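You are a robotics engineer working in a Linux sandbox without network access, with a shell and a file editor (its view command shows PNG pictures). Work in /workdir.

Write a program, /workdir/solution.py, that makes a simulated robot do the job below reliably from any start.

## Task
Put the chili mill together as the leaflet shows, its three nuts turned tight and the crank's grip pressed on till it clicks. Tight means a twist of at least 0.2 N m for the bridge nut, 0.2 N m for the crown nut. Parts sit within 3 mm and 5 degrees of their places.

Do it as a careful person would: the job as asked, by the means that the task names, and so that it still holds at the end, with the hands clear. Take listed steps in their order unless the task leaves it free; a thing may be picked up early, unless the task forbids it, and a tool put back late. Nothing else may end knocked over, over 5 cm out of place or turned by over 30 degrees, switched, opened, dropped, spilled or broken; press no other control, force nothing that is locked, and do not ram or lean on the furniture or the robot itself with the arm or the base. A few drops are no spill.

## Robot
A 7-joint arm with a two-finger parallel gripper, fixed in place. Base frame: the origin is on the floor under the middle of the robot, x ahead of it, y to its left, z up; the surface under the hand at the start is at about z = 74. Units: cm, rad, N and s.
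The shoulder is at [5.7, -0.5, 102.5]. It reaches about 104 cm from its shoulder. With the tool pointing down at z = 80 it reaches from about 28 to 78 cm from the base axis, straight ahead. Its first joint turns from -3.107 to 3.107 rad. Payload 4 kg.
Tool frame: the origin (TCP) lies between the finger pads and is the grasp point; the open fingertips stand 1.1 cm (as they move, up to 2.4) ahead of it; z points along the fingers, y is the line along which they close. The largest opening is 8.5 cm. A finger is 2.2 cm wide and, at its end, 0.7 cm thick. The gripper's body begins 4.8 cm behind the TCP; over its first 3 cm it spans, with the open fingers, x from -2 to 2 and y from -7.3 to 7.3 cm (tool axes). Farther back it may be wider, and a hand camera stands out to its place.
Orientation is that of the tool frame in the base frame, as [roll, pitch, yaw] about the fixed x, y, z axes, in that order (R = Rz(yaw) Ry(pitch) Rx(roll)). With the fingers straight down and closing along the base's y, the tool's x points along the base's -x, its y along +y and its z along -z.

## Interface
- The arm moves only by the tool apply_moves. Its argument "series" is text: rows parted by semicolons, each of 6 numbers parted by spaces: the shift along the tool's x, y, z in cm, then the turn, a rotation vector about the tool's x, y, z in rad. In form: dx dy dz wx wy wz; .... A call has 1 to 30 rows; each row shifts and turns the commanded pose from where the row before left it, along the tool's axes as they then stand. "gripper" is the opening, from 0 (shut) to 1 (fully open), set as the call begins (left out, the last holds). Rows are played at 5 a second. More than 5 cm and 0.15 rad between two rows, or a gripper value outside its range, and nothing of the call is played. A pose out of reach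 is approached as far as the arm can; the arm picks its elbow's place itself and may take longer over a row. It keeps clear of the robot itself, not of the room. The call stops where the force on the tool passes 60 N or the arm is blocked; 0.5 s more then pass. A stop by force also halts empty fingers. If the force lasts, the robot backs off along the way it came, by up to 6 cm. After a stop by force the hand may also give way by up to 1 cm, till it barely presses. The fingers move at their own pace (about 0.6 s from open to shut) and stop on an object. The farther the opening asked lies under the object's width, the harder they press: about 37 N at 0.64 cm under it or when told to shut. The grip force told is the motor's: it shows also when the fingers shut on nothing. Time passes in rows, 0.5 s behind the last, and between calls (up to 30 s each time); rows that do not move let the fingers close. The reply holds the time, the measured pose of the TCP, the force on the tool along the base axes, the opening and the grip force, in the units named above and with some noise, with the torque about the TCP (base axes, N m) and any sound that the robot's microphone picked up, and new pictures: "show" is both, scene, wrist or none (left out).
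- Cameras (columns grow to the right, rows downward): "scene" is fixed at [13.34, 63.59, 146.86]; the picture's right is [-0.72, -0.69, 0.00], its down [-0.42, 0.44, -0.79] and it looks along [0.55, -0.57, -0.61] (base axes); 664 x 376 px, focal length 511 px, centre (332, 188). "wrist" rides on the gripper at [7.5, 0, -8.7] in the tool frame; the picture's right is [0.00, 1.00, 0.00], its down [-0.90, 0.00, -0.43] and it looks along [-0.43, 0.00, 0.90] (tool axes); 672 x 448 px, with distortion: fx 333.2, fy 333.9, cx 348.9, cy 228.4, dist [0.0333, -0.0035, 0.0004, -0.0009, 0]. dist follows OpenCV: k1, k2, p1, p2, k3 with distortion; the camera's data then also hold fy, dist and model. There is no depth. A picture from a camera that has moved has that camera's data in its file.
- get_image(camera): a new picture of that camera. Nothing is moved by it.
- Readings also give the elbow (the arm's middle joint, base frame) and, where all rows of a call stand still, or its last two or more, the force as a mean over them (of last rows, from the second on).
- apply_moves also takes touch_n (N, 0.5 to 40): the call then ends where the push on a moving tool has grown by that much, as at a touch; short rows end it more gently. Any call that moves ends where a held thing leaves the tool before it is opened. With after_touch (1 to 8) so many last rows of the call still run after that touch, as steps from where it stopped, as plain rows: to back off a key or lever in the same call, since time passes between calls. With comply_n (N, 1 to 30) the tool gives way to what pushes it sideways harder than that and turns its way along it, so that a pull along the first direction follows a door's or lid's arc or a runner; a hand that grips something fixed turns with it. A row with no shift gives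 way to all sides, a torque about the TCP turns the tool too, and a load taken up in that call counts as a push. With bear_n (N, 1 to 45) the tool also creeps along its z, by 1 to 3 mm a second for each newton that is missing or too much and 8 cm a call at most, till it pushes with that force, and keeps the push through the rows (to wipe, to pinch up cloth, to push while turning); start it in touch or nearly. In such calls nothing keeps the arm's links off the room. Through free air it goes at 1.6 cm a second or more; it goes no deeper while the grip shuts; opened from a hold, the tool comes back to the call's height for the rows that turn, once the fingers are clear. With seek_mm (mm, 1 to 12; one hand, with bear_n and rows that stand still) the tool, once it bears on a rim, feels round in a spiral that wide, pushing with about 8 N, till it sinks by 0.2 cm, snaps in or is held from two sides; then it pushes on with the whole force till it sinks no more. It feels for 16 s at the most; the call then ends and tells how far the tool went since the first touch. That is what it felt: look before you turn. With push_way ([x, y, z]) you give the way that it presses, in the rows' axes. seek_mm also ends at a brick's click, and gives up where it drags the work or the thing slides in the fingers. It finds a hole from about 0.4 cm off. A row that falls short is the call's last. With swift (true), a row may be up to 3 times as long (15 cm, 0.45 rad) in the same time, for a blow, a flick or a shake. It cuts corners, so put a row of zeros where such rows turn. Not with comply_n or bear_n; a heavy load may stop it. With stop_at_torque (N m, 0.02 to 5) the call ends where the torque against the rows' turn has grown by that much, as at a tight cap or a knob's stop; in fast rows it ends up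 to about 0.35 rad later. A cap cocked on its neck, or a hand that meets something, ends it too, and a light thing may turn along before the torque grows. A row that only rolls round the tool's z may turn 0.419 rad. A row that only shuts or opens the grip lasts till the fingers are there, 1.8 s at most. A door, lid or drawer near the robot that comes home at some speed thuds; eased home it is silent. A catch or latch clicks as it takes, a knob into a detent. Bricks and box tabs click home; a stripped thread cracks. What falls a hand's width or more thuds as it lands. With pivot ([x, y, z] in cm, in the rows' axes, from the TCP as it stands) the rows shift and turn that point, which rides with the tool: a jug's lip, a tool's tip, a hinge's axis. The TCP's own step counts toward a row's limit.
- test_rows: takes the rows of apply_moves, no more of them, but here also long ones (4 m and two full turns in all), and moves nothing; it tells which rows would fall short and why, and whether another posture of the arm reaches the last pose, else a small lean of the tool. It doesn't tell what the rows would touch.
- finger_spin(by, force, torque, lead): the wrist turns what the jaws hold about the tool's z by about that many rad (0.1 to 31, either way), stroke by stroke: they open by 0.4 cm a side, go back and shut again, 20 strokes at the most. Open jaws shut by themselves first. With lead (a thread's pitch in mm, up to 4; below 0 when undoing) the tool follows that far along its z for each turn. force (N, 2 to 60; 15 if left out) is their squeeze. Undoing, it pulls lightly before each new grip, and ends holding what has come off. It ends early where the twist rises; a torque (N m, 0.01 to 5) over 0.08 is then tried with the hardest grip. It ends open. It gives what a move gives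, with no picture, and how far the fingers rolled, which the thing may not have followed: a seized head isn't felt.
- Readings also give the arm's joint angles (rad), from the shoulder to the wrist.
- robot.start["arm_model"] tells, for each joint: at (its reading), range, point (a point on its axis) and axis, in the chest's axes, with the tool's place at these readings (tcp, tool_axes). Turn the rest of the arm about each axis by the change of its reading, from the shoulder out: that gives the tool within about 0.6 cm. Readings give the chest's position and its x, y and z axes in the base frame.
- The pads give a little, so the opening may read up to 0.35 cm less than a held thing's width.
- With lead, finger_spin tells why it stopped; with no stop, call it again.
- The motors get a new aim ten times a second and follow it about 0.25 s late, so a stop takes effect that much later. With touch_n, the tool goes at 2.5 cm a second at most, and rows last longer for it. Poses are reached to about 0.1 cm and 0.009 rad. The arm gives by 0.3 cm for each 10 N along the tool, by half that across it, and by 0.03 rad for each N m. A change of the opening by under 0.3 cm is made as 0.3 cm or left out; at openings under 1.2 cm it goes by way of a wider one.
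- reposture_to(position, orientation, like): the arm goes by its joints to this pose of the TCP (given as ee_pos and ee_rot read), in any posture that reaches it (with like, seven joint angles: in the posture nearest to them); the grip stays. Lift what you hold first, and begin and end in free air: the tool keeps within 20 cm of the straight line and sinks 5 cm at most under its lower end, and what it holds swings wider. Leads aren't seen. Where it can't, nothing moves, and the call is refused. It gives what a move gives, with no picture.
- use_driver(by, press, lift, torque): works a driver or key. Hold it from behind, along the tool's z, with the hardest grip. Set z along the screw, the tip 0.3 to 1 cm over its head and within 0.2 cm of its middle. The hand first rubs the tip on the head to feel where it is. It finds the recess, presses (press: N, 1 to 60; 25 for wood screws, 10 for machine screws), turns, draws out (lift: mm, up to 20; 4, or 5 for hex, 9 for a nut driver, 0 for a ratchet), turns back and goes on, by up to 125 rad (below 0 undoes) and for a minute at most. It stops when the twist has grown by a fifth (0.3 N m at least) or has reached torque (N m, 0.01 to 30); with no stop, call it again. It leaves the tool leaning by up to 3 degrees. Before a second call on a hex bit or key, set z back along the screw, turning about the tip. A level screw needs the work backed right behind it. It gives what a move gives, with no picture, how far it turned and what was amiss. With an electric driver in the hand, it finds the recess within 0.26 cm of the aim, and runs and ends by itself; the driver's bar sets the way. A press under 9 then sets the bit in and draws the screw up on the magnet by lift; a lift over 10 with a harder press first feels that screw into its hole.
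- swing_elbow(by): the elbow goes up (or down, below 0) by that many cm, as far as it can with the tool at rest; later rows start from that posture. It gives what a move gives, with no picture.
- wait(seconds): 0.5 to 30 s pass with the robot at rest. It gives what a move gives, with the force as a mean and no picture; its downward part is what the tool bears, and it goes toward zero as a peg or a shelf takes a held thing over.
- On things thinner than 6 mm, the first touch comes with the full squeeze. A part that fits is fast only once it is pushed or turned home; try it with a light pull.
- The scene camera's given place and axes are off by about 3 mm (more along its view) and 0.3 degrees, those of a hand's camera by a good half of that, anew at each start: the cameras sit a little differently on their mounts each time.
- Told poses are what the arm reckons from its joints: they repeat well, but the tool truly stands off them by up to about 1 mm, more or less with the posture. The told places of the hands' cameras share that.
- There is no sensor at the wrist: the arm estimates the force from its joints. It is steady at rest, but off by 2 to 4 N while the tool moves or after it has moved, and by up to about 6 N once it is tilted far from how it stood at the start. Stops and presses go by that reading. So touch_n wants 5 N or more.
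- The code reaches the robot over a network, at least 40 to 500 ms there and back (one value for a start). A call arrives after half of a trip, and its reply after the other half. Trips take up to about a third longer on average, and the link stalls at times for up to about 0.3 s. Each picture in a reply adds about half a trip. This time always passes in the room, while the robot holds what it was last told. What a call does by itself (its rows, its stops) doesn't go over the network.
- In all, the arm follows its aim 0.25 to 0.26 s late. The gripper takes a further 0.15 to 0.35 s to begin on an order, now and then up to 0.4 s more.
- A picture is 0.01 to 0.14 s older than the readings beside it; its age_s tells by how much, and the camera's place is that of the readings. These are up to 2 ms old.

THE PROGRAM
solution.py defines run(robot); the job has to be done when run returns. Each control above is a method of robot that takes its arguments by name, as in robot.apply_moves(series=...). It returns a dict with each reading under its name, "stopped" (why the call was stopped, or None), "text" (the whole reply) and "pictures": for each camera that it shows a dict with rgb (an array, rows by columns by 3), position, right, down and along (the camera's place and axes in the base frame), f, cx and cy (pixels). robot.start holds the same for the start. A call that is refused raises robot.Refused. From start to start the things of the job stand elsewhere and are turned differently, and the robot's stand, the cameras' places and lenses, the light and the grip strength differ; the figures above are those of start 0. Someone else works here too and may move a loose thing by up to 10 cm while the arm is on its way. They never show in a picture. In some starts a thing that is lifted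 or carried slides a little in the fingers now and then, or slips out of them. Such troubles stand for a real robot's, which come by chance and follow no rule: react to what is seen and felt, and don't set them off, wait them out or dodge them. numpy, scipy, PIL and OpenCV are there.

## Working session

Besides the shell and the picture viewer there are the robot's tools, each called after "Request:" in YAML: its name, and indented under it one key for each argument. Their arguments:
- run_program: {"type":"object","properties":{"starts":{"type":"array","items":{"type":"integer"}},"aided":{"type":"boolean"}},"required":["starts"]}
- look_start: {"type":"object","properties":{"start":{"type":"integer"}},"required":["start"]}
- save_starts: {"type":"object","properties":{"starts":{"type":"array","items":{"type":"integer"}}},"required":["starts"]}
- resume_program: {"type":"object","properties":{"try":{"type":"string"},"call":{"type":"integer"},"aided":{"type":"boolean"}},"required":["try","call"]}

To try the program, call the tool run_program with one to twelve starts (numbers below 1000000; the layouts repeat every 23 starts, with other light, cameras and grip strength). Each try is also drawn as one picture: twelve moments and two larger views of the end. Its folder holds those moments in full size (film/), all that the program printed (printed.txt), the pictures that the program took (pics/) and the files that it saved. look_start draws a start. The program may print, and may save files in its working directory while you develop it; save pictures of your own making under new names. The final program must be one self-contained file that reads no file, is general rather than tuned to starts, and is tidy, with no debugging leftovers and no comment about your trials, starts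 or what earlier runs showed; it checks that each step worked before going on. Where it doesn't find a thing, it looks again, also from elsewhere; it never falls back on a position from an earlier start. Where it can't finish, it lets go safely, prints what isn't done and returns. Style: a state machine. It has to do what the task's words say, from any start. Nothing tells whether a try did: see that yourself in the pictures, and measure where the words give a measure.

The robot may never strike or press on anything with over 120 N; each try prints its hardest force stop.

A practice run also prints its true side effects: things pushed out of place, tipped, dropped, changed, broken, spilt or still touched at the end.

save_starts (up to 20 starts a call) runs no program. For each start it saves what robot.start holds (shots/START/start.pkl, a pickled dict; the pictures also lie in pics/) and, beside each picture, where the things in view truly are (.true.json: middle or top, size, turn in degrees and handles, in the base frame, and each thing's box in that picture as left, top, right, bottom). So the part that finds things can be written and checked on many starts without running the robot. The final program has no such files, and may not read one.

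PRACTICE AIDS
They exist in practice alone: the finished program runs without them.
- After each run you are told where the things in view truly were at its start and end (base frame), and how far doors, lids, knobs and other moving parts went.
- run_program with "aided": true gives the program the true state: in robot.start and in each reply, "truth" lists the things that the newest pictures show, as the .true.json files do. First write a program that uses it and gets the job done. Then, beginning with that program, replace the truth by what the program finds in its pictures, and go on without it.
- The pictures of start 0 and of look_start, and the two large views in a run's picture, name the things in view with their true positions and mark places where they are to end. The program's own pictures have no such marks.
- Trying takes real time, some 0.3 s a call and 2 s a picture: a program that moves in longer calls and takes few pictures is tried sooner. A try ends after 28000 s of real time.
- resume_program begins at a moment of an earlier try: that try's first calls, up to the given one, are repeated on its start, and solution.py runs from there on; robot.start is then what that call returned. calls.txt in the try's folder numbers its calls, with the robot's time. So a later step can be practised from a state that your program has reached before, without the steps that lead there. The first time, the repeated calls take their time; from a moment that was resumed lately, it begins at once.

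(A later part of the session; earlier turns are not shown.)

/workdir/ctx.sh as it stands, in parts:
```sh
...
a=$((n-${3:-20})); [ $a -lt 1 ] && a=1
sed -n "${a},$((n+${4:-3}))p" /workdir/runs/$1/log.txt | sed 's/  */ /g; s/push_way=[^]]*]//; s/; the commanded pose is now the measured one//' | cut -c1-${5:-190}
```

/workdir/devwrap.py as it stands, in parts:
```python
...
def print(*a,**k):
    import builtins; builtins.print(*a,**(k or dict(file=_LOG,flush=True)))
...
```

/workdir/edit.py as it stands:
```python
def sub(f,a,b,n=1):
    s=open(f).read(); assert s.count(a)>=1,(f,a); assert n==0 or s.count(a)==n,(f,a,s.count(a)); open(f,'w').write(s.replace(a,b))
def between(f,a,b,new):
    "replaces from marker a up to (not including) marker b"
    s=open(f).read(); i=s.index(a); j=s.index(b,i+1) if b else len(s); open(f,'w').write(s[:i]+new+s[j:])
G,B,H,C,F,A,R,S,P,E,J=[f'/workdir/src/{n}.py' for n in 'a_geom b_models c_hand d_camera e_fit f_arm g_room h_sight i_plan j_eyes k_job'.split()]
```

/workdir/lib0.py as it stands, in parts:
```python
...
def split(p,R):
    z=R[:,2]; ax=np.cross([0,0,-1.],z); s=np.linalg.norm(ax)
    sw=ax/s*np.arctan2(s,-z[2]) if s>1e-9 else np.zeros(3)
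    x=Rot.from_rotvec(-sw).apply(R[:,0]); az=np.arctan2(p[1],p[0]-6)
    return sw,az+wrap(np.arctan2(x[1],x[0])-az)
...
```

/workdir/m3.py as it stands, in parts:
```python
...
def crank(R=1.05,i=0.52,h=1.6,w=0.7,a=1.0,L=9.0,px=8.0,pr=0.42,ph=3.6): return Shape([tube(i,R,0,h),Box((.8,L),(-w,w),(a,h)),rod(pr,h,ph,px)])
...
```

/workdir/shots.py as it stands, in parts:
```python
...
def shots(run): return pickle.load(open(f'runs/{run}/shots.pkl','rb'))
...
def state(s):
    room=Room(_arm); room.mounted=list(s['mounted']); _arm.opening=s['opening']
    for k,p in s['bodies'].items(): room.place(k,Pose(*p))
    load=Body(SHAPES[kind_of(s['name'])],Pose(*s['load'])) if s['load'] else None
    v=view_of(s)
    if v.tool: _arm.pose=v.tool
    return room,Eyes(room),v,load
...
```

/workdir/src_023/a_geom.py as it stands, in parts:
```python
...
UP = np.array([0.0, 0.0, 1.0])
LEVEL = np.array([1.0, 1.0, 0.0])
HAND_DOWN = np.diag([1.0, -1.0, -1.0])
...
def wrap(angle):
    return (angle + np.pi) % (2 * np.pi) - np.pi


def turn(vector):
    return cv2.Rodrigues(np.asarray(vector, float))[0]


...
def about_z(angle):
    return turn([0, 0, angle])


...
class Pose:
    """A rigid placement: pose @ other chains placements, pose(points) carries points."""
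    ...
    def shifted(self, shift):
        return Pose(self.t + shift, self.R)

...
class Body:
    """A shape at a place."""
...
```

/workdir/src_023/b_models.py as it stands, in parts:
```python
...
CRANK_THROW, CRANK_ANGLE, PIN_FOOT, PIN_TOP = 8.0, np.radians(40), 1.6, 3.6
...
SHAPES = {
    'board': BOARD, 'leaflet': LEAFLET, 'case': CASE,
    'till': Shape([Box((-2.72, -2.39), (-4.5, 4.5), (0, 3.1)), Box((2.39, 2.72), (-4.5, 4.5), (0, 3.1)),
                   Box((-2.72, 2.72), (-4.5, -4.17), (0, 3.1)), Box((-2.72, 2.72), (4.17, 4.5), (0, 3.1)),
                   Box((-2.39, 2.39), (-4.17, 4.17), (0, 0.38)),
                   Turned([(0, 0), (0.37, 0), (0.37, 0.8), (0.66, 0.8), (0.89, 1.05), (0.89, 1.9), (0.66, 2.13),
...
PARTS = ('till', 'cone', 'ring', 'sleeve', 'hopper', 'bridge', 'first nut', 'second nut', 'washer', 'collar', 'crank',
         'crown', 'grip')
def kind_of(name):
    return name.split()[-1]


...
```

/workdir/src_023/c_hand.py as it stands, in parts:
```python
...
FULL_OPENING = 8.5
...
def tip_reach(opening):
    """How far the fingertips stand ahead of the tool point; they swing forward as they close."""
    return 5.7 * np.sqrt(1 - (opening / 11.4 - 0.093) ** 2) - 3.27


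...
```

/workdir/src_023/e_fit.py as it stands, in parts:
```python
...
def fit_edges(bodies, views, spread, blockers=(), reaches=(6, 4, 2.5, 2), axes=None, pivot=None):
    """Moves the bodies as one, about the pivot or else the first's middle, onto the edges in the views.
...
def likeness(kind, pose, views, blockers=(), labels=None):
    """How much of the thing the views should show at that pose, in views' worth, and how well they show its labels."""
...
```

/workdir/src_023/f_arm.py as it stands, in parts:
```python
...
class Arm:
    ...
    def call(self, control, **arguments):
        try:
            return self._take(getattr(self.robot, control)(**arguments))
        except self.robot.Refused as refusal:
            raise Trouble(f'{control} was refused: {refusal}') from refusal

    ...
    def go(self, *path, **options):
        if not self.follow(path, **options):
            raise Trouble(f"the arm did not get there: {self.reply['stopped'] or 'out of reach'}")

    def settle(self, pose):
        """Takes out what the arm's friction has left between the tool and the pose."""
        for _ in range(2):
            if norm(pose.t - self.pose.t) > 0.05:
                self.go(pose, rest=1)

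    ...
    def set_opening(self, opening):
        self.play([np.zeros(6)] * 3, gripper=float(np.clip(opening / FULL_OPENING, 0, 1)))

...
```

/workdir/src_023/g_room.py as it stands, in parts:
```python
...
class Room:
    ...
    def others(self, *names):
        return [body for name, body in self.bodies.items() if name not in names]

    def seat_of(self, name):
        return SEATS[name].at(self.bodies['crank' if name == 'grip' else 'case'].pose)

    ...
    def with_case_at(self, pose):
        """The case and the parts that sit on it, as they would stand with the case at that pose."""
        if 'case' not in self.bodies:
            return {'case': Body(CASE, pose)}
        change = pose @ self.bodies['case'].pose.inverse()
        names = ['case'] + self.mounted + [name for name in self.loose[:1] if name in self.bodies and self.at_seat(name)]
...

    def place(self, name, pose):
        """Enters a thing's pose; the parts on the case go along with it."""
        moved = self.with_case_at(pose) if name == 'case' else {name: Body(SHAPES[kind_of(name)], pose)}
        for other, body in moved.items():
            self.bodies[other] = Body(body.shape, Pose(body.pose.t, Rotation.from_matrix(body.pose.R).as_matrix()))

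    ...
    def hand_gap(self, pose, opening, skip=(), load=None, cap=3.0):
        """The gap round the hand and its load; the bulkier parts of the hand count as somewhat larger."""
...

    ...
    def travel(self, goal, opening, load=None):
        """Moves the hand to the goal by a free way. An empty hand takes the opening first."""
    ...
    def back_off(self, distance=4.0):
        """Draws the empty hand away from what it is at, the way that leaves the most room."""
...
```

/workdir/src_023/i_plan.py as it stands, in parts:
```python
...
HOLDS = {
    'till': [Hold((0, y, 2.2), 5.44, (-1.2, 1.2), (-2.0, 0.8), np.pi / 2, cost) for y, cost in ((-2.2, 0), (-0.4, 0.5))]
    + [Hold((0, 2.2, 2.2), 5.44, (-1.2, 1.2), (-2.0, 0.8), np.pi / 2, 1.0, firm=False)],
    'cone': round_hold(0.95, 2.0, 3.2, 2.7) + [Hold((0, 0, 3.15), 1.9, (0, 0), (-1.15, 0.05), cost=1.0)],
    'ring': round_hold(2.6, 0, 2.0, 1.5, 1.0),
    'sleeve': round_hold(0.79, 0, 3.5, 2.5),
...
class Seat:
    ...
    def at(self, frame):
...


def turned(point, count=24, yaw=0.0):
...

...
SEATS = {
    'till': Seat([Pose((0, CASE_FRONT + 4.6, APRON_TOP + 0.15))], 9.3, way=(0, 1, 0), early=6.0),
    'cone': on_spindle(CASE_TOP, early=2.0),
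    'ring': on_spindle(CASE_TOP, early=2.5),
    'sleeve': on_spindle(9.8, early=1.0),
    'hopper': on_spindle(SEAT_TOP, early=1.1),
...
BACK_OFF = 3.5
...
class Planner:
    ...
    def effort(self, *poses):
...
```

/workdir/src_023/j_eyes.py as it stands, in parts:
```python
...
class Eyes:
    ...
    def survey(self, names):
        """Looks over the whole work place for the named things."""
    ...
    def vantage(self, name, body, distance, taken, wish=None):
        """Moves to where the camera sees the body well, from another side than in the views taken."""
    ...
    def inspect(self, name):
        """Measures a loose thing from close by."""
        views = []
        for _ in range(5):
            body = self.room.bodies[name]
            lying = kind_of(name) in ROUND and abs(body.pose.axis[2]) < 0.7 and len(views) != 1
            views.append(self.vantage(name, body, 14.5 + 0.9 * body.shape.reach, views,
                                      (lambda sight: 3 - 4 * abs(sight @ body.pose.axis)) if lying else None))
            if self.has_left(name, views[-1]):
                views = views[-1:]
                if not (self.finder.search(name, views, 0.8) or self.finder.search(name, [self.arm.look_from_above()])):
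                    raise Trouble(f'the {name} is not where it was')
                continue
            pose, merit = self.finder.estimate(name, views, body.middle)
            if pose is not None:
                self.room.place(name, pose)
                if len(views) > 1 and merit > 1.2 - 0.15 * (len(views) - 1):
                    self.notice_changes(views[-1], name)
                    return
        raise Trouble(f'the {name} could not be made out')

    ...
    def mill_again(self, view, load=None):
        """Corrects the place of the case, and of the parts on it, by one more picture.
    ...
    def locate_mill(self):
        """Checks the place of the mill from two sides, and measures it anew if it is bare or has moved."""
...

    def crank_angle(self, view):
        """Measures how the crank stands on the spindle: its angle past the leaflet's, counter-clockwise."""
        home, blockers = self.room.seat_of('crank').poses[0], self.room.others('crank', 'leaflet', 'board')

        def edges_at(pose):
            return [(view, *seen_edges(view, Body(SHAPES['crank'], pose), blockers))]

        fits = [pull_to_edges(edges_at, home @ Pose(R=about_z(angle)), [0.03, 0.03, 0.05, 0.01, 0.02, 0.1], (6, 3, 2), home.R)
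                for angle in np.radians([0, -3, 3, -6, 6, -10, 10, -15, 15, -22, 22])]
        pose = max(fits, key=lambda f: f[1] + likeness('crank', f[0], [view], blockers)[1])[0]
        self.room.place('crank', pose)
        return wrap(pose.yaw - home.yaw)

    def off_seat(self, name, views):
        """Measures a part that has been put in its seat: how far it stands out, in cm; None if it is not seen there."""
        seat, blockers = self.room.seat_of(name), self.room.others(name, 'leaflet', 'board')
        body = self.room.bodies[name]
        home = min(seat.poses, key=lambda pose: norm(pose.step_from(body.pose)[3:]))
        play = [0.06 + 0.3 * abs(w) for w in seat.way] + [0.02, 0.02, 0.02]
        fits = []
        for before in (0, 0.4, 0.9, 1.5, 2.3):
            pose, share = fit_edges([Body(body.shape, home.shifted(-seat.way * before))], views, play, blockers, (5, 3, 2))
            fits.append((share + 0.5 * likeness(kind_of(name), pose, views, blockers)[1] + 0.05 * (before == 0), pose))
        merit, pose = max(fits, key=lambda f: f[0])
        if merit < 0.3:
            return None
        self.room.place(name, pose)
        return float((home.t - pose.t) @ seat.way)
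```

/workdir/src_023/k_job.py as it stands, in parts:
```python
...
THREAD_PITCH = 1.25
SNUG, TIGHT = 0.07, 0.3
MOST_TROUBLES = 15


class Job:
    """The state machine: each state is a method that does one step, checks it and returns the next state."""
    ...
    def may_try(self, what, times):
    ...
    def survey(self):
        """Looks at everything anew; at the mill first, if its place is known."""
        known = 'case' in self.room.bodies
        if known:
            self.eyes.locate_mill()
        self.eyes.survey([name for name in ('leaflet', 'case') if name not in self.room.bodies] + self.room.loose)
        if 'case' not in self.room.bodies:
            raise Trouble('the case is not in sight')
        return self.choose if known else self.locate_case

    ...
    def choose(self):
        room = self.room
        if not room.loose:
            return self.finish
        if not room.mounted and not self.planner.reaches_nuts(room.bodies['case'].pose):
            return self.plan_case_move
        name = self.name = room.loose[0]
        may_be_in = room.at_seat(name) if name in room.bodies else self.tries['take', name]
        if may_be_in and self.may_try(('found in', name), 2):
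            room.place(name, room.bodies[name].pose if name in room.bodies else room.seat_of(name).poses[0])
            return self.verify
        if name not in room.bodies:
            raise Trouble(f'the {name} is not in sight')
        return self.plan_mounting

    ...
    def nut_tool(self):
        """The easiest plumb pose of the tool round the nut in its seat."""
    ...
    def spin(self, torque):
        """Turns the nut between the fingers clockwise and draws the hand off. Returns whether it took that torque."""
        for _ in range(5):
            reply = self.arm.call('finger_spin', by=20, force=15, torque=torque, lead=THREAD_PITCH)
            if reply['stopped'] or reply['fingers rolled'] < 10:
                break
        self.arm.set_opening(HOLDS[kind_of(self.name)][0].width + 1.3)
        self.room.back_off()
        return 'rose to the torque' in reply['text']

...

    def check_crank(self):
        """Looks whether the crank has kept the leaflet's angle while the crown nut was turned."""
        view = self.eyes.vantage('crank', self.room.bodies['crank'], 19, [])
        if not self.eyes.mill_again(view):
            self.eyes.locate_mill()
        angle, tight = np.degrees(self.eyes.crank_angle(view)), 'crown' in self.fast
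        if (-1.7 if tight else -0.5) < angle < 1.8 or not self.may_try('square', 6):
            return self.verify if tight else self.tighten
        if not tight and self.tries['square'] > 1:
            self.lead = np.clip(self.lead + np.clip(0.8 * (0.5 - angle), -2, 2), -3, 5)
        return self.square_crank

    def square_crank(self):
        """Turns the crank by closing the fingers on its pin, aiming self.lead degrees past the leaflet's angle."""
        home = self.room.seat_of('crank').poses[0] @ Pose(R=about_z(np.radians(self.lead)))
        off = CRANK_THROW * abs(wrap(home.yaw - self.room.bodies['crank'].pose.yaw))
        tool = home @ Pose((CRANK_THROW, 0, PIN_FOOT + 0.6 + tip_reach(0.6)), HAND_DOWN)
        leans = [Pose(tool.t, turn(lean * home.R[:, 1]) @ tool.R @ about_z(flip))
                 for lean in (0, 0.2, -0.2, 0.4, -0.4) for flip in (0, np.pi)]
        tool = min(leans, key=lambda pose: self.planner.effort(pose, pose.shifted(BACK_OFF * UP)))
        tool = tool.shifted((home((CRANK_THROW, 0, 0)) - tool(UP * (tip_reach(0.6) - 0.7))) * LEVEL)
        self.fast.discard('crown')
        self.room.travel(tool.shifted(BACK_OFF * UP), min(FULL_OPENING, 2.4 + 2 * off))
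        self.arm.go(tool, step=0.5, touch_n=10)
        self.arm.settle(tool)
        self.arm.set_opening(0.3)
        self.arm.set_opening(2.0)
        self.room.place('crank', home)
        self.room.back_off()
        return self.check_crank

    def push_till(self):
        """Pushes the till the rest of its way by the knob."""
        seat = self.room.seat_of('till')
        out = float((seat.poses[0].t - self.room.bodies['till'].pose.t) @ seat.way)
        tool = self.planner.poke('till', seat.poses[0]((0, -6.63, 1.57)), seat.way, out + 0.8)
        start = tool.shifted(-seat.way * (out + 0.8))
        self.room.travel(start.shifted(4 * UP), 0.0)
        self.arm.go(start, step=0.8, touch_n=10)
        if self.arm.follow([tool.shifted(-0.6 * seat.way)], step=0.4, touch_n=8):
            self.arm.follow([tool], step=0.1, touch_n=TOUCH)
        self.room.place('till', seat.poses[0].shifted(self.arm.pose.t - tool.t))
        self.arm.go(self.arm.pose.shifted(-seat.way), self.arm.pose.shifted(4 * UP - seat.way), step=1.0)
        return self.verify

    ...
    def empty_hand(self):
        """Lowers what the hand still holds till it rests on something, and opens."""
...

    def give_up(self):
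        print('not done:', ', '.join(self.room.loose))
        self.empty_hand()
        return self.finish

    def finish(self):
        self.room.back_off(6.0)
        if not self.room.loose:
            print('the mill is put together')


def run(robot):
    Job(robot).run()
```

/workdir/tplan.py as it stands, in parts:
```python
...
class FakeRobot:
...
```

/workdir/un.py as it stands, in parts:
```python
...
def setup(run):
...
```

```bash
cd /workdir && for r in runs/023_* ; do echo -n "$r: "; awk '{if($4=="finger_spin") printf "%.0f ", $2-p; p=$2}' $r/calls.txt; echo; done; for r in runs/020_start1{61,67,72,81} runs/018_start133; do awk '/== insert crown/{f=1} f&&/== check_crank/{exit} f{print}' $r/log.txt | sed 's/  */ /g; s/push_way=[^]]*]//' | cut -c1-250; done; grep -h "mill crank" /dev/null
```

```text
runs/023_start196: 63 72 50 64 73 49 66 61 68 16 
runs/023_start197: 63 72 50 63 60 54 70 69 74 18 
runs/023_start198: 64 72 39 63 72 49 68 63 56 16 
runs/023_start199: 60 72 64 63 59 62 70 60 68 32 
runs/023_start200: 61 72 54 60 73 53 70 66 69 14 
runs/023_start201: 62 60 62 69 72 52 61 65 62 22 13 
runs/023_start202: 62 72 52 62 72 52 72 64 62 12 
runs/023_start203: 63 72 49 63 72 42 71 66 67 16 
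runs/023_start204: 64 72 40 65 59 53 60 62 71 13 
runs/023_start205: 63 72 41 64 60 66 68 72 73 13 
runs/023_start206: 63 59 62 63 72 41 66 64 72 44 51 25 
runs/023_start215: 65 73 48 63 72 50 62 66 81 25 
== insert crown left 3.70
 #463 t1274 4 rows -> [69.8 -0.98 96.86] F[ 0.3 -0.8 -0.6] w2.56 
 #464 t1275 2 rows -> [69.67 -0.94 96.77] F[ 0.6 -1.7 -3.6] w2.56 
 #465 t1278 14 rows touch_n=6.0 -> [69.75 -1. 96.06] F[ 1.1 -0.2 -0.8] w2.56 stopped in row 12: TOUCH
 #466 t1285 10 rows bear_n=8  seek_mm=4 -> [69.75 -0.99 95.98] F[ 0.5 0.8 -0.4] w2.56 the tool went since the first touch: [-0.02, 0.0, -0.07] | stopped in row 10: it sank and bears again, or is held from two sides
== screw crown left 0.78
 #467 t1352 finger_spin by=20 force=15 torque=0.07 lead=1.25 -> [69.75 -0.84 95.58] F[ 0.2 -0.5 -1.1] w3.87 fingers rolled: 17.104 | strokes: 6
 #468 t1420 finger_spin by=20 force=15 torque=0.07 lead=1.25 -> [69.69 -0.85 95.29] F[ 1.4 -0.4 -1. ] w3.87 fingers rolled: 12.566 | strokes: 5
 #469 t1476 finger_spin by=20 force=15 torque=0.07 lead=1.25 -> [69.72 -0.83 95.17] F[0.4 0.7 1.6] w3.92 fingers rolled: 7.854 | strokes: 5 | stopped: the twist at the wrist rose to the torque asked for
 #470 t1478 3 rows gripper=0.46 -> [69.72 -0.83 95.16] F[0.3 0.6 1.7] w3.92 
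 #471 t1479 5 rows -> [69.72 -0.84 99.14] F[ 0.9 -0.8 1. ] w3.92 
== insert crown left 3.59
 #381 t1074 3 rows -> [64.77 -5.94 96.86] F[ 1.2 -0.4 0.6] w2.56 
 #382 t1075 2 rows -> [64.66 -5.97 96.88] F[0.4 0.1 0.6] w2.56 
 #383 t1076 2 rows -> [64.72 -5.92 96.69] F[0. 0.3 1.5] w2.56 
 #384 t1079 13 rows touch_n=6.0 -> [64.74 -5.8 95.9 ] F[-1.7 1.1 2.6] w2.56 stopped in row 13: TOUCH
 #385 t1096 10 rows bear_n=8  seek_mm=4 -> [64.74 -5.73 95.71] F[ 0.1 -5.2 10.6] w2.56 the tool went since the first touch: [-0.01, 0.02, -0.17]
 #386 t1097 2 rows -> [64.75 -5.75 95.7 ] F[-1.6 -3.6 10.9] w2.56 
== screw crown left 0.49
 #387 t1167 finger_spin by=20 force=15 torque=0.07 lead=1.25 -> [64.73 -5.8 95.58] F[ 0.8 -0.4 1.2] w3.83 fingers rolled: 13.788 | strokes: 5
 #388 t1231 finger_spin by=20 force=15 torque=0.07 lead=1.25 -> [64.72 -5.77 95.39] F[ 0.8 -0.4 -0.5] w3.83 fingers rolled: 12.392 | strokes: 5
 #389 t1300 finger_spin by=20 force=15 torque=0.07 lead=1.25 -> [64.7 -5.76 95.15] F[ 0.6 -1.9 1. ] w3.93 fingers rolled: 11.449 | strokes: 6 | stopped: the twist at the wrist rose to the torque asked for
 #390 t1301 3 rows gripper=0.46 -> [64.7 -5.76 95.15] F[ 0.6 -1.9 0.9] w3.93 
 #391 t1303 6 rows -> [64.67 -5.74 99.14] F[ 2.1 -2.2 0.9] w3.93 
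== insert crown left 3.50
 #345 t1109 3 rows -> [69.3 -9.27 96.83] F[ 0. -2.9 1.8] w2.55 
 #346 t1110 2 rows -> [69.29 -9.17 96.9 ] F[ 1. -2.6 1. ] w2.55 
 #347 t1112 2 rows -> [69.22 -9.29 96.89] F[-0.3 -2.5 0.2] w2.55 
 #348 t1115 15 rows touch_n=6.0 -> [69.36 -9.36 95.92] F[-0.1 -3.1 1.9] w2.55 stopped in row 14: TOUCH
 #349 t1133 10 rows bear_n=8  seek_mm=4 -> [69.32 -9.34 95.75] F[-4.4 -9.1 7.4] w2.55 the tool went since the first touch: [0.0, 0.02, -0.18]
 #350 t1134 1 rows -> [69.32 -9.32 95.75] F[ -5.2 -10.5 7. ] w2.55 
== screw crown left 0.49
 #351 t1199 finger_spin by=20 force=15 torque=0.07 lead=1.25 -> [69.34 -9.27 95.45] F[-0.4 -2.8 0.6] w3.84 fingers rolled: 17.453 | strokes: 6
 #352 t1261 finger_spin by=20 force=15 torque=0.07 lead=1.25 -> [69.3 -9.23 95.18] F[ 0.4 -1.9 1.3] w3.84 fingers rolled: 12.566 | strokes: 5
 #353 t1319 finger_spin by=20 force=15 torque=0.07 lead=1.25 -> [69.32 -9.23 95.01] F[-0.7 -2. 0.7] w3.81 fingers rolled: 7.418 | strokes: 5 | stopped: the twist at the wrist rose to the torque asked for
 #354 t1321 3 rows gripper=0.46 -> [69.32 -9.23 95.01] F[-0.7 -2. 0.9] w3.81 
 #355 t1323 6 rows -> [69.29 -9.23 98.98] F[-0.4 -2. 0.1] w3.81 
== insert crown left 3.71
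 #351 t1191 4 rows -> [ 41.62 -56.85 96.71] F[ 1.1 0.3 -2.5] w2.56 
 #352 t1192 2 rows -> [ 41.62 -56.89 96.59] F[ 1. 0.2 -2.5] w2.56 
 #353 t1194 2 rows -> [ 41.62 -56.89 96.68] F[ 1.3 0.5 -2.2] w2.56 
 #354 t1197 15 rows touch_n=6.0 -> [ 41.61 -56.86 95.92] F[0.9 1.1 0.7] w2.56 stopped in row 13: TOUCH
 #355 t1206 10 rows bear_n=8  seek_mm=4 -> [ 41.65 -56.92 95.77] F[0.8 1. 0.3] w2.56 the tool went since the first touch: [0.05, -0.05, -0.16] | stopped in row 10: it sank and bears again, or is held from two sides
== screw crown left 0.71
 #356 t1270 finger_spin by=20 force=15 torque=0.07 lead=1.25 -> [ 41.66 -56.94 95.45] F[1.2 2. 0.2] w3.84 fingers rolled: 12.217 | strokes: 5
 #357 t1339 finger_spin by=20 force=15 torque=0.07 lead=1.25 -> [ 41.67 -56.9 95.22] F[1.4 1.3 0.1] w3.84 fingers rolled: 12.566 | strokes: 5
 #358 t1406 finger_spin by=20 force=15 torque=0.07 lead=1.25 -> [ 41.67 -56.95 94.91] F[ 0.8 -1.4 -1.7] w3.84 fingers rolled: 12.566 | strokes: 5
 #359 t1429 finger_spin by=20 force=15 torque=0.07 lead=1.25 -> [ 41.68 -56.96 94.91] F[ 1.6 1.1 -1.4] w3.84 fingers rolled: 0.314 | strokes: 2 | stopped: the twist at the wrist rose to the torque asked for
 #360 t1430 3 rows gripper=0.46 -> [ 41.68 -56.96 94.91] F[ 1.4 1.1 -1.3] w3.84 
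 #361 t1432 5 rows -> [ 41.7 -56.94 98.89] F[ 0.9 0.4 -1. ] w3.84 
== insert crown left 3.55
 #321 t1033 3 rows -> [64.83 4.23 97.02] F[0.3 0.9 1.1] w2.57 
 #322 t1034 2 rows -> [65.01 4.29 96.94] F[0.6 1. 1.4] w2.57 
 #323 t1036 2 rows -> [64.83 4.33 97. ] F[ 0. -0.5 1.6] w2.57 
 #324 t1039 15 rows touch_n=6.0 -> [64.88 4.21 95.96] F[0.9 0.7 2.2] w2.51 stopped in row 14: TOUCH
 #325 t1046 10 rows bear_n=8  seek_mm=4 -> [64.86 4.2 95.93] F[1.1 1.2 1.6] w2.51 the tool went since the first touch: [-0.01, -0.01, -0.03] | stopped in row 10: it sank and bears again, or is held from two sides
== screw crown left 0.56
 #326 t1118 finger_spin by=20 force=15 torque=0.07 lead=1.25 -> [64.71 4.3 95.64] F[0.3 0.1 0.9] w3.83 fingers rolled: 15.359 | strokes: 6
 #327 t1189 finger_spin by=20 force=15 torque=0.07 lead=1.25 -> [64.71 4.31 95.53] F[1.4 0. 0.3] w3.83 fingers rolled: 12.566 | strokes: 5
 #328 t1261 finger_spin by=20 force=15 torque=0.07 lead=1.25 -> [64.68 4.3 95.28] F[ 0.6 -0.3 1.7] w3.83 fingers rolled: 9.634 | strokes: 6 | stopped: the twist at the wrist rose to the torque asked for
 #329 t1263 5 rows -> [64.61 4.31 99.33] F[-1.3 -0.1 0. ] w3.83 
```

```bash
cd /workdir && for r in runs/020_* runs/019_* runs/018_*; do echo -n "${r#runs/}: "; grep -E "finger_spin|== screw|== tighten" $r/log.txt | sed -E 's/.*== (screw|tighten) ([a-z]*).*/|\1 \2/; s/.*-> \[ *[-0-9.]+ +[-0-9.]+ +([0-9.]+) *\].*rolled: ([0-9]+).*/\1(\2)/' | tr '\n' ' '; echo; done
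```

```text
020_start161: |screw first 92.4(15) 92.21(12) 92.07(9) |screw second 92.4(15) 92.17(15) 92.06(6) |screw crown 95.58(17) 95.29(12) 95.17(7) |tighten crown 95.19(8) |tighten crown 95.3(2) 
020_start162: |screw first 92.42(15) 92.18(12) 91.96(10) |screw second 92.5(15) 92.27(15) 92.17(5) |screw crown 95.71(13) 95.49(12) 95.22(11) |tighten crown 95.28(0) 
020_start167: |screw first 92.59(15) 92.33(15) 92.19(6) |screw second 92.29(15) 92.08(12) 91.96(9) |screw crown 95.58(13) 95.39(12) 95.15(11) |tighten crown 95.32(0) 
020_start168: |screw first 92.44(15) 92.2(15) 92.24(6) |screw second 92.16(15) 92.01(15) 92.02(6) |screw crown 95.67(15) 95.49(12) 95.37(8) |tighten crown 95.23(0) 
020_start169: |screw first 92.68(15) 92.73(15) 92.78(6) |screw second 92.39(15) 92.33(15) 92.4(7) |screw crown 95.82(13) 95.71(12) 95.59(11) |tighten crown 95.29(0) 
020_start172: |screw first 92.07(15) 91.78(15) 91.68(6) |screw second 92.34(15) 92.12(15) 92.04(6) |screw crown 95.45(17) 95.18(12) 95.01(7) |tighten crown 95.21(0) 
020_start175: |screw first 92.45(15) 92.22(15) 92.07(6) |screw second 92.37(15) 92.11(12) 91.96(9) |screw crown 95.58(14) 95.28(12) 95.02(9) |tighten crown 95.32(0) 
020_start176: |screw first 92.39(15) 92.09(15) 91.99(6) |screw second 91.85(17) 91.74(15) 91.73(5) |screw crown 95.45(16) 95.17(12) 95.04(8) |tighten crown 95.33(0) 
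020_start177: |screw first 92.37(15) 92.26(12) 92.08(8) |screw second 92.31(17) 92.06(15) 92.(4) |screw crown 95.49(15) 95.33(12) 95.04(9) |tighten crown 95.29(0) 
020_start179: |screw first 92.42(15) 92.29(15) 92.1(7) |tighten first 92.17(1) |screw second 92.51(15) 92.29(15) 92.17(6) |screw crown 95.66(15) 95.39(12) 95.16(8) |tighten crown 95.18(3) 
020_start181: |screw first 92.19(13) 91.97(12) 91.75(12) |screw second 92.34(17) 92.2(15) 92.11(5) |screw crown 95.45(12) 95.22(12) 94.91(12) 94.91(0) |tighten crown 95.32(0) 
020_start182: |screw first 92.55(15) 92.43(12) 92.32(9) |screw second 92.4(15) 92.12(12) 91.99(9) |screw crown 95.59(15) 95.39(12) 95.19(9) |tighten crown 95.29(0) 
019_start132: |screw first 92.33(15) 92.13(15) 92.1(7) |screw second 92.52(15) 92.3(15) 92.2(6) |screw crown 95.49(13) 95.32(12) 95.14(11) |tighten crown 95.22(0) 
019_start134: |screw first 92.36(16) 92.25(15) 92.2(5) |screw second 92.28(13) 92.08(15) 92.02(7) |screw crown 95.93(13) 95.74(12) 95.59(11) |tighten crown 95.23(0) 
019_start140: |screw first 92.25(15) 92.14(15) 92.14(6) |screw second 92.54(15) 92.31(15) 92.18(6) |screw crown 95.55(15) 95.42(12) 95.26(9) |tighten crown 95.42(0) 
019_start141: |screw first 92.38(15) 92.21(12) 92.12(9) |screw second 92.46(15) 92.22(15) 92.18(6) |screw crown 95.67(16) 95.44(12) 95.22(8) |tighten crown 95.31(0) 
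019_start142: |screw first 92.25(16) 92.17(12) 91.97(9) |screw second 92.49(15) 92.28(15) 92.17(6) |screw crown 95.54(15) 95.39(12) 95.27(9) |tighten crown 95.27(1) 
019_start143: |screw first 92.26(13) 92.08(12) 91.99(11) |screw second 92.25(15) 92.04(12) 91.9(9) |screw crown 95.54(14) 95.33(12) 95.14(10) |tighten crown 95.35(0) 
019_start146: |screw first 92.13(15) 91.85(15) 91.65(6) |screw second 92.53(1) 
019_start148: |screw first 92.53(16) 92.32(15) 92.31(5) |screw second 92.31(13) 92.1(15) 91.95(8) |screw crown 95.56(14) 95.44(12) 95.25(10) |tighten crown 95.32(0) 
019_start150: |screw first 92.17(15) 91.98(12) 91.74(9) |screw second 92.03(14) 91.78(12) 91.69(10) |screw crown 95.51(16) 95.21(12) 95.03(8) |tighten crown 95.33(0) 
019_start151: |screw first 92.44(15) 92.17(15) 92.12(6) |screw second 92.36(16) 92.1(12) 92.(8) |screw crown 95.58(14) 95.33(12) 95.14(10) |tighten crown 95.28(0) 
019_start153: |screw first 92.67(15) 92.55(13) 92.5(9) |screw second 93.06(15) 93.12(15) 93.41(1) |tighten second 92.34(4) |screw crown 95.82(14) 95.77(12) 95.63(10) |tighten crown 95.23(0) 
019_start160: |screw first 92.13(15) 91.95(15) 91.87(6) |screw second 92.3(15) 92.07(15) 91.96(6) |screw crown 95.57(14) 95.36(12) 95.16(10) |tighten crown 95.27(2) 
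018_start115: |screw first 92.37(15) 92.04(15) 91.91(6) |screw second 92.5(15) 92.31(12) 92.08(9) |screw crown 95.59(13) 95.42(12) 95.17(11) |tighten crown 95.37(1) 
018_start116: |screw first 92.26(17) 91.97(15) 91.82(4) |screw second 92.37(16) 92.25(12) 92.15(8) |screw crown 95.54(14) 95.33(12) 95.15(10) |tighten crown 95.28(1) 
018_start117: |screw first 92.46(15) 92.17(15) 92.07(6) |screw second 92.73(16) 92.57(15) 92.46(7) 92.95(0) 92.95(0) |tighten second 92.03(1) |screw crown 95.58(17) 95.38(12) 95.21(7) |tighten crown 94.98(0) 
018_start121: |screw first 92.53(15) 92.3(15) 92.23(7) |screw second 92.43(16) 92.19(15) 92.09(5) |screw crown 95.87(13) 95.61(12) 95.4(11) |tighten crown 95.41(0) 
018_start124: |screw first 92.46(16) 92.33(15) 92.18(6) |screw second 92.49(14) 92.31(15) 92.19(7) |screw crown 95.73(15) 95.61(12) 95.52(9) |tighten crown 95.17(0) 
018_start125: |screw first 92.56(16) 92.44(15) 92.39(6) |screw second 92.41(13) 92.23(15) 92.18(8) |screw crown 95.85(15) 95.67(12) 95.56(9) |tighten crown 95.23(0) 
018_start132: |screw first 92.32(15) 92.05(15) 91.89(8) |tighten first 91.71(0) |tighten first 91.87(0) |tighten first 91.9(1) |screw second 92.41(14) 92.1(15) 91.93(8) 91.95(0) 
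018_start133: |screw first 92.39(16) 92.21(12) 92.08(8) |screw second 92.42(16) 92.21(12) 92.18(9) |screw crown 95.64(15) 95.53(12) 95.28(9) |tighten crown 95.26(0) 
018_start134: |screw first 91.98(16) 92.18(15) 92.54(15) 92.96(12) 93.2(0) |tighten first 92.11(17) 92.28(15) 92.36(12) 92.58(12) 93.18(9) |tighten first 92.2(14) 92.33(15) 92.24(12) 92.31(15) 92.44(15) 
018_start135: |screw first 92.37(14) 92.19(15) 92.08(6) |screw second 92.2(17) 91.99(15) 91.94(4) |screw crown 95.42(17) 95.12(12) 95.09(7) |tighten crown 95.36(0) 
018_start136: |screw first 92.34(15) 92.2(12) 92.04(9) |screw second 92.65(15) 92.45(15) 92.31(7) |screw crown 95.55(15) 95.39(12) 95.22(8) |tighten crown 95.27(0) 
018_start137: |screw first 92.35(15) 92.16(15) 92.08(6) |screw second 92.5(15) 92.41(12) 92.32(11) 92.33(0) |screw crown 95.69(13) 95.36(12) 95.14(10) |tighten crown 95.36(0) 
```

```bash
cd /workdir && sed -n 44,112p src/f_arm.py; grep -n "def effort" -A10 src/i_plan.py
```

```text
    def strain(self, pose):
        """How awkward a pose is with the elbow up: 0 is easy, infinite is out of reach."""
        span = pose.t - self.wrist * pose.axis - self.shoulder
        length = norm(span)
        if not 26.0 < length < self.upper + self.fore - 0.35 or math.hypot(span[0], span[1]) < 12:
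            return np.inf
        side = unit(cross(UP, span))
        spread = math.acos((self.upper ** 2 + length ** 2 - self.fore ** 2) / (2 * self.upper * length))
        forearm = unit(span - self.upper * turn(-spread * side) @ unit(span))
        if angle_between(forearm, pose.axis) > 1.98 or angle_between(span, UP) - spread < 0.12:
            return np.inf
        inward = pose.axis @ cross(side, forearm)
        skew = math.atan2(abs(pose.axis @ side), abs(inward) + 0.05)
        twist = angle_between(swing(forearm, pose.axis) @ side, -pose.R[:, 1])
        return (max(0, twist + 0.6 * skew - 2.0) * 2 + 0.3 * skew + max(0, length - 70) * 0.2
                + max(0, 29 - length) * 0.3 + max(0, 0.15 - inward) * (0.5 + skew))

    def between(self, start, goal, step=4.5, turn_step=0.13):
        """Poses from start (left out) to goal, turning the wrist the way its range allows."""
        (lean_a, yaw_a), (lean_b, yaw_b) = self.lean_and_yaw(start), self.lean_and_yaw(goal)
        last_joint = self.reply['joint angles'][6]
        if abs(yaw_a) > 2.6 and abs(last_joint) > 1.6 and yaw_a * last_joint < 0:
            yaw_a += np.sign(last_joint) * 2 * np.pi
        if abs(wrap(yaw_b - yaw_a)) < 0.5:
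            yaw_b = yaw_a + wrap(yaw_b - yaw_a)
        yaw_a, yaw_b = yaw_a + self.bearing(start.t), yaw_b + self.bearing(goal.t)
        turning = norm(lean_b - lean_a) + abs(yaw_b - yaw_a)
        count = int(max(1, np.ceil(norm(goal.t - start.t) / step), np.ceil(turning / turn_step)))
        return [Pose(start.t + s * (goal.t - start.t),
                     turn(lean_a + s * (lean_b - lean_a)) @ about_z(yaw_a + s * (yaw_b - yaw_a)) @ HAND_DOWN)
                for s in np.arange(1, count + 1) / count]

    def play(self, rows, **options):
        series = '; '.join(' '.join(f'{value:.5f}' for value in row) for row in rows)
        return self.call('apply_moves', series=series, **options)

    def follow(self, path, step=4.5, rest=0, **options):
        """Goes through the poses. Returns False if the arm was stopped or fell short."""
        poses, last = [self.pose], self.pose
        for goal in path:
            poses += self.between(last, goal, step)
            last = goal
        rows = [np.r_[a.local(b.t), turn_vector(a.R.T @ b.R)] for a, b in zip(poses, poses[1:])]
        rows += [np.zeros(6)] * rest
        for first in range(0, len(rows), 30):
            reply = self.play(rows[first:first + 30], **options)
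            if reply['stopped'] or 'out of reach' in reply['text']:
                return False
        return True

    def go(self, *path, **options):
        if not self.follow(path, **options):
            raise Trouble(f"the arm did not get there: {self.reply['stopped'] or 'out of reach'}")

    def settle(self, pose):
        """Takes out what the arm's friction has left between the tool and the pose."""
        for _ in range(2):
            if norm(pose.t - self.pose.t) > 0.05:
                self.go(pose, rest=1)

    def bear(self, way, force, rows, **options):
        """Pushes along the way with that force, through the rows."""
        return self.play(rows, bear_n=force, push_way=(way @ self.pose.R).tolist(), **options)

    def set_opening(self, opening):
        self.play([np.zeros(6)] * 3, gripper=float(np.clip(opening / FULL_OPENING, 0, 1)))

    def look(self):
        picture = self.robot.get_image(camera='wrist')['pictures']['wrist']
126:    def effort(self, *poses):
127-        if poses[0].axis[2] > -0.35:
128-            return np.inf
129-        return max(self.arm.strain(pose) for pose in poses) + 0.6 * angle_between(poses[0].axis, -UP) ** 2
130-
131-    def alike(self, name):
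132-        """The poses that a loose part may be taken to have, each with the skew the fingers would turn it by."""
133-        kind, pose = kind_of(name), self.room.bodies[name].pose
134-        middle = Pose(SHAPES[kind].middle)
135-        if kind in ROUND:
136-            level = cross(UP, pose.axis if abs(pose.axis[2]) < 0.995 else pose.t - self.arm.shoulder)
```

```bash
cd /workdir && export OPENBLAS_NUM_THREADS=1 && python - <<'E'
from edit import *
between(E,"    def crank_angle(self, view):","    def off_seat(",'''    def crank_angle(self):
        """Looks how the crank stands on the spindle. Returns its angle past the leaflet's, counter-clockwise."""
        room, views = self.room, []

        def parts_at(pose):
            grip = Body(SHAPES['grip'], SEATS['grip'].at(pose).poses[0])
            return [Body(SHAPES['crank'], pose)] + [grip] * ('grip' in room.mounted)

        def agreement(pose):
            return np.prod(likeness('crank', pose, views, blockers + parts_at(pose)[1:])) / len(views)

        def fit(start):
            pose, share = fit_edges(parts_at(start), views, [0.03, 0.03, 0.05, 0.01, 0.02, 0.1], blockers, (6, 3, 2),
                                    start.R, start.t)
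            return share + agreement(pose), pose

        for enough in (0.8, 0.7, 0):
            views.append(self.vantage('crank', room.bodies['crank'], 19, views))
            if not self.mill_again(views[-1]):
                self.locate_mill()
            home, blockers = room.seat_of('crank').poses[0], room.others('crank', 'grip', 'leaflet', 'board')
            merit, pose = max(map(fit, sorted(turned(home.t, 120, home.yaw), key=agreement)[-25:]), key=lambda f: f[0])
            if merit >= enough:
                break
        room.place('crank', pose)
        return wrap(pose.yaw - home.yaw)

''')
sub(R,'''        """Enters a thing's pose; the parts on the case go along with it."""
        moved = self.with_case_at(pose) if name == 'case' else {name: Body(SHAPES[kind_of(name)], pose)}
''','''        """Enters a thing's pose; the parts on the case go along with it, as the grip does with the crank."""
        moved = self.with_case_at(pose) if name == 'case' else {name: Body(SHAPES[kind_of(name)], pose)}
        if name == 'crank' and 'grip' in self.mounted:
            moved['grip'] = Body(SHAPES['grip'], SEATS['grip'].at(pose).poses[0])
''')
sub(J,'''            self.eyes.locate_mill()
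        self.eyes.survey(''','''            self.eyes.locate_mill()
        if 'crank' in self.room.mounted:
            self.eyes.crank_angle()
        self.eyes.survey(''')
sub(J,'''        if not room.loose:
            return self.finish
''','''        if not room.loose:
            self.name = 'crown'
            return self.check_crank
''')
sub(J,'''        for _ in range(5):
            reply = self.arm.call('finger_spin', by=20, force=15, torque=torque, lead=THREAD_PITCH)
            if reply['stopped'] or reply['fingers rolled'] < 10:
                break
        self.arm.set_opening(HOLDS[kind_of(self.name)][0].width + 1.3)
''','''        seated, width = self.nut_tool()
        for _ in range(5):
            reply = self.arm.call('finger_spin', by=20, force=15, torque=torque, lead=THREAD_PITCH)
            if reply['stopped'] or reply['fingers rolled'] < 10:
                break
            self.arm.go(self.arm.pose.shifted((seated.t[2] + 0.25 - self.arm.pose.t[2]) * UP), rest=1)
        self.arm.set_opening(width + 1.3)
''')
sub(J,'''"""Turns the nut between the fingers clockwise and draws the hand off. Returns whether it took that torque."""''',
'''"""Turns the nut clockwise, with the fingertips kept off what lies under it. Returns whether it took the torque."""''')
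between(J,"    def check_crank(self):","    def push_till(",'''    def check_crank(self):
        """Looks whether the crank has kept the leaflet's angle while the crown nut was turned or the grip put on."""
        angle, tight, last = self.eyes.crank_angle(), 'crown' in self.fast, not self.room.loose
        if abs(angle) > CRANK_STEP and self.may_try('swing', 14):
            return self.square_crank
        angle, (low, high) = np.degrees(angle), (-3, 3) if last else (-1.7, 1.8) if tight else (-0.5, 1.8)
        if not low < angle < high and self.may_try(('square', last), 6):
            if not tight and self.tries['square', last] > 1:
                self.lead = np.clip(self.lead + np.clip(0.8 * (0.5 - angle), -2, 2), -3, 5)
            return self.square_crank
        if tight and last and not low < angle < high:
            print(f"not done: the crank stands {angle:.0f} degrees off the leaflet's angle")
        return self.tighten if not tight else self.finish if last else self.verify

    def square_crank(self):
        """Turns the crank by closing the fingers on its pin or grip, aiming self.lead degrees past the leaflet's angle."""
        home, yaw = self.room.seat_of('crank').poses[0], self.room.bodies['crank'].pose.yaw
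        step = np.clip(wrap(home.yaw + np.radians(self.lead) - yaw), -CRANK_STEP, CRANK_STEP)
        goal, width = Pose(home.t, about_z(yaw + step)), 0.66 if self.room.loose else HOLDS['grip'][0].width
        tool = goal @ Pose((CRANK_THROW, 0, PIN_FOOT + 0.6 + tip_reach(width)), HAND_DOWN)
        leans = [Pose(tool.t, turn(lean * goal.R[:, 1]) @ tool.R @ about_z(flip))
                 for lean in (0, 0.2, -0.2, 0.4, -0.4) for flip in (0, np.pi)]
        tool = min(leans, key=lambda pose: self.planner.effort(pose, pose.shifted(BACK_OFF * UP)))
        tool = tool.shifted((goal((CRANK_THROW, 0, 0)) - tool(UP * (tip_reach(width) - 0.7))) * LEVEL)
        self.fast.discard('crown')
        self.room.travel(tool.shifted(BACK_OFF * UP), min(FULL_OPENING, width + 1.7 + 2 * CRANK_THROW * abs(step)))
        self.arm.go(tool, step=0.5, touch_n=10)
        self.arm.settle(tool)
        self.arm.set_opening(width - 0.36)
        self.arm.set_opening(width + 1.35)
        self.room.place('crank', goal)
        self.room.back_off()
        return self.check_crank

''')
sub(J,"SNUG, TIGHT = 0.07, 0.3\n","SNUG, TIGHT = 0.07, 0.3\nCRANK_STEP = 0.27\n")
E
python names.py; cat > t16.py <<'E'
from shots import *
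from shots import _arm
job=Job(FakeRobot(0)); room=job.room
for run in ('020_start181','020_start161','020_start169','019_start148'):
    s=shots(run)[-1]; room.bodies={}; room.mounted=[]
    for k,p in s['bodies'].items(): room.place(k,Pose(*p))
    room.mounted=list(PARTS); job.name='crown'
    tool,w=job.nut_tool()
    print(run,[round(min(room.hand_gap(tool@Pose(UP*0.2,about_z(a)),o,[n for n in room.bodies if n!='grip']) for a in np.arange(0,6.3,0.1)),2) for o in (2.6,3.9,4.6)])
    home=room.seat_of('crank').poses[0]
    for ang in range(-180,180,30):
        goal=Pose(home.t,about_z(home.yaw+np.radians(ang))); width=0.66
        tool = goal @ Pose((CRANK_THROW, 0, PIN_FOOT + 0.6 + tip_reach(width)), HAND_DOWN)
        leans = [Pose(tool.t, turn(lean * goal.R[:, 1]) @ tool.R @ about_z(flip)) for lean in (0, 0.2, -0.2, 0.4, -0.4) for flip in (0, np.pi)]
        t=min(leans, key=lambda pose: job.planner.effort(pose, pose.shifted(BACK_OFF * UP)))
        print(f"{ang}:{job.planner.effort(t,t.shifted(BACK_OFF*UP)):.1f}/{room.hand_gap(t,6.7,('crank','grip')):.1f}",end=' ')
    print()
E
python t16.py
```

```text
undefined set()
no attr {'SIGHT', 'CELL'}
unused set()
020_start181 [2.32, 1.74, 1.44]
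-180:0.0/3.0 -150:0.0/3.0 -120:0.0/3.0 -90:0.0/3.0 -60:0.4/3.0 -30:0.3/3.0 0:0.2/3.0 30:0.1/3.0 60:0.1/3.0 90:0.2/3.0 120:0.5/3.0 150:0.1/3.0 
020_start161 [2.22, 1.63, 1.32]
-180:0.0/3.0 -150:0.0/3.0 -120:0.0/3.0 -90:0.0/3.0 -60:0.0/3.0 -30:0.1/3.0 0:0.1/3.0 30:0.1/3.0 60:0.1/3.0 90:0.2/3.0 120:0.1/3.0 150:0.0/3.0 
020_start169 [2.25, 1.67, 1.36]
-180:0.0/3.0 -150:0.0/3.0 -120:0.0/3.0 -90:0.0/3.0 -60:0.4/3.0 -30:0.2/3.0 0:0.2/3.0 30:0.1/3.0 60:0.2/3.0 90:0.2/3.0 120:0.5/3.0 150:0.0/3.0 
019_start148 [2.25, 1.67, 1.36]
-180:0.0/3.0 -150:0.0/3.0 -120:0.0/3.0 -90:0.0/3.0 -60:0.1/3.0 -30:0.2/3.0 0:0.2/3.0 30:0.1/3.0 60:0.2/3.0 90:0.1/3.0 120:0.0/3.0 150:0.0/3.0 
```

```bash
cd /workdir && export OPENBLAS_NUM_THREADS=1 && python - <<'E'
from edit import *
sub(J,'''        if tight and last and not low < angle < high:
            print(f"not done: the crank stands {angle:.0f} degrees off the leaflet's angle")
        return self.tighten if not tight else self.finish if last else self.verify
''','''        if not (tight and last):
            return self.verify if tight else self.tighten
        return self.report if low < angle < high else self.give_up
''')
between(J,"    def give_up(self):","def run(robot):",'''    def give_up(self):
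        print('not done:', ', '.join(self.room.loose) or 'the last setting of the crank and the crown nut')
        self.empty_hand()
        return self.finish

    def report(self):
        print('the mill is put together')
        return self.finish

    def finish(self):
        self.room.back_off(6.0)


''')
E
python names.py; cat > t17.py <<'E'
from un import *
from shots import _arm
import time
def test(room,eyes,v):
    n=[0]
    def vant(*a): n[0]+=1; return v
    eyes.vantage=vant; t0=time.time(); a=np.degrees(eyes.crank_angle()); return f'{a:.1f} views {n[0]} {time.time()-t0:.1f}s'
for run,yaw,ids in (('023_start215',-135,(597,608,671,673)),('023_start204',-135,(417,449,451,484))):
    room,eyes,V=setup(run); room.place('case',Pose((41.65,-56.9,75.2),about_z(np.radians(yaw))))
    for n in PARTS[:-1]: room.place(n,room.seat_of(n).poses[0]); room.mounted.append(n)
    for i in ids:
        if i==484: room.mounted.append('grip'); room.place('crank',room.bodies['crank'].pose)
        print(run,i,test(room,eyes,V(i)))
for f in sorted(glob.glob('runs/0[12][089]_*/shots.pkl')):
    run=f.split('/')[1]; S=shots(run); ks=[k for k,s in enumerate(S) if s['tag']=='check_crank' and s['opening'] is not None]; out=[]
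    for k in ks[:1]+ks[-1:]+[k for k,s in enumerate(S) if s['tag']=='verify' and s['name']=='grip'][-1:]:
        s=S[k]; room,eyes,v,load=state(s); T={t['name']:t for t in s['truth']}
        if s['tag']=='verify': room.mounted.append('grip')
        tr=(T['mill crank']['yaw']-T['mill case']['yaw']-40+180)%360-180 if 'mill crank' in T and 'mill case' in T else np.nan
        out.append(f"{s['tag'][:5]} true {tr} got {test(room,eyes,v)}")
    print(run,' | '.join(out),flush=True)
E
python t17.py
```

```text
undefined set()
no attr {'SIGHT', 'CELL'}
unused set()
023_start215 597 -43.9 views 1 1.3s
023_start215 608 -43.8 views 1 1.2s
023_start215 671 -44.2 views 1 1.2s
023_start215 673 -43.8 views 1 1.3s
023_start204 417 -8.1 views 1 1.3s
023_start204 449 1.7 views 1 1.3s
023_start204 451 2.5 views 1 1.3s
023_start204 484 6.9 views 2 3.1s
018_start115 check true -8.0 got -7.8 views 1 1.3s | check true -1.0 got -0.8 views 1 1.3s | verif true 0.0 got 0.1 views 1 1.5s
018_start116 check true -8.0 got -7.0 views 1 1.5s | check true 0.0 got 0.4 views 1 1.4s | verif true 0.0 got 0.5 views 1 1.7s
018_start117 check true -15.0 got -10.7 views 1 1.3s | check true -2.0 got 2.2 views 1 1.4s | verif true -2.0 got 0.2 views 2 3.8s
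018_start121 check true -7.0 got -7.7 views 1 1.5s | check true 1.0 got 0.4 views 1 1.6s | verif true 1.0 got 0.8 views 1 1.8s
018_start124 check true -7.0 got -7.2 views 1 1.5s | check true 0.0 got -0.3 views 1 1.4s | verif true 0.0 got 0.4 views 1 1.7s
018_start125 check true -8.0 got -8.6 views 1 1.4s | check true 0.0 got -0.6 views 1 1.3s | verif true 1.0 got 0.6 views 1 1.3s
018_start132 
018_start133 check true -8.0 got -7.7 views 1 1.4s | check true 1.0 got 1.1 views 1 1.4s | verif true 1.0 got 1.0 views 1 1.6s
018_start134 
018_start135 check true -8.0 got -8.3 views 1 1.2s | check true 0.0 got -0.6 views 1 1.3s | verif true 0.0 got 0.1 views 1 1.1s
018_start136 check true -8.0 got -7.9 views 1 1.4s | check true -1.0 got -0.9 views 1 1.4s | verif true -1.0 got -0.5 views 1 1.5s
018_start137 check true -7.0 got -7.4 views 1 1.3s | check true 0.0 got 0.5 views 1 1.3s | verif true 1.0 got 1.1 views 1 1.7s
019_start132 check true 15.0 got 16.3 views 1 1.4s | check true 1.0 got 2.0 views 1 1.4s | verif true 2.0 got 2.1 views 1 1.7s
019_start134 check true -8.0 got -6.9 views 1 1.4s | check true 0.0 got 0.5 views 1 1.4s | verif true 0.0 got 1.0 views 1 1.7s
019_start140 check true -7.0 got -7.5 views 1 1.3s | check true 0.0 got 0.3 views 1 1.4s | verif true 0.0 got 0.1 views 1 1.2s
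019_start141 check true -7.0 got -6.8 views 1 1.4s | check true 0.0 got 0.7 views 1 1.4s | verif true 1.0 got 0.6 views 1 1.5s
019_start142 check true -8.0 got -7.8 views 1 1.4s | check true 0.0 got 0.1 views 1 1.3s | verif true -1.0 got -0.2 views 1 1.5s
019_start143 check true -8.0 got -7.7 views 1 1.3s | check true 1.0 got 0.4 views 1 1.3s | verif true 0.0 got 1.0 views 1 1.4s
019_start146 
019_start148 check true -8.0 got -8.0 views 1 1.2s | check true 2.0 got 1.8 views 1 1.2s | verif true 2.0 got 2.3 views 1 1.2s
019_start150 check true -8.0 got -7.9 views 1 1.4s | check true 0.0 got -0.5 views 1 1.4s | verif true 0.0 got -0.0 views 1 1.6s
019_start151 check true -7.0 got -7.3 views 1 1.3s | check true 1.0 got 0.9 views 1 1.3s | verif true 1.0 got 1.1 views 1 1.6s
019_start153 check true -8.0 got -8.0 views 1 1.3s | check true 1.0 got 0.9 views 1 1.3s
019_start160 check true -7.0 got -7.1 views 1 1.4s | check true -1.0 got -1.2 views 1 1.3s | verif true 0.0 got -0.3 views 1 1.6s
020_start161 check true -8.0 got -7.2 views 1 1.4s | check true -3.0 got -2.3 views 1 1.4s | verif true -2.0 got -1.6 views 1 1.5s
020_start162 check true -6.0 got -6.3 views 1 1.3s | check true 0.0 got -0.2 views 1 1.3s | verif true 0.0 got 0.2 views 1 1.6s
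020_start167 check true -7.0 got -6.9 views 1 1.3s | check true 0.0 got 0.2 views 1 1.3s | verif true -1.0 got -0.6 views 1 1.6s
020_start168 check true -7.0 got -7.2 views 1 1.3s | check true -1.0 got -0.7 views 1 1.4s | verif true 0.0 got 0.2 views 1 1.6s
020_start169 check true -7.0 got -8.2 views 1 1.3s | check true -2.0 got -3.0 views 1 1.3s | verif true -1.0 got -0.4 views 2 3.4s
020_start172 check true -8.0 got -7.8 views 1 1.4s | check true 0.0 got 0.4 views 1 1.3s | verif true 1.0 got 1.1 views 1 1.2s
020_start175 check true -7.0 got -6.8 views 1 1.3s | check true 0.0 got 1.0 views 1 1.3s | verif true 1.0 got 0.7 views 1 1.6s
020_start176 check true -8.0 got -7.4 views 1 1.3s | check true -1.0 got -0.8 views 1 1.4s | verif true -1.0 got -0.8 views 1 1.6s
020_start177 check true -7.0 got -7.2 views 1 1.3s | check true 0.0 got -0.6 views 1 1.3s | verif true 0.0 got -0.6 views 1 1.3s
020_start179 check true -15.0 got -14.6 views 1 1.3s | check true -2.0 got -1.3 views 1 1.3s | verif true -1.0 got -0.8 views 2 4.4s
020_start181 check true -8.0 got -8.1 views 1 1.3s | check true -2.0 got -2.2 views 1 1.3s | verif true -3.0 got -1.5 views 1 1.1s
020_start182 check true -8.0 got -6.8 views 1 1.3s | check true 0.0 got 0.5 views 1 1.4s | verif true 1.0 got 1.5 views 1 1.5s
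```

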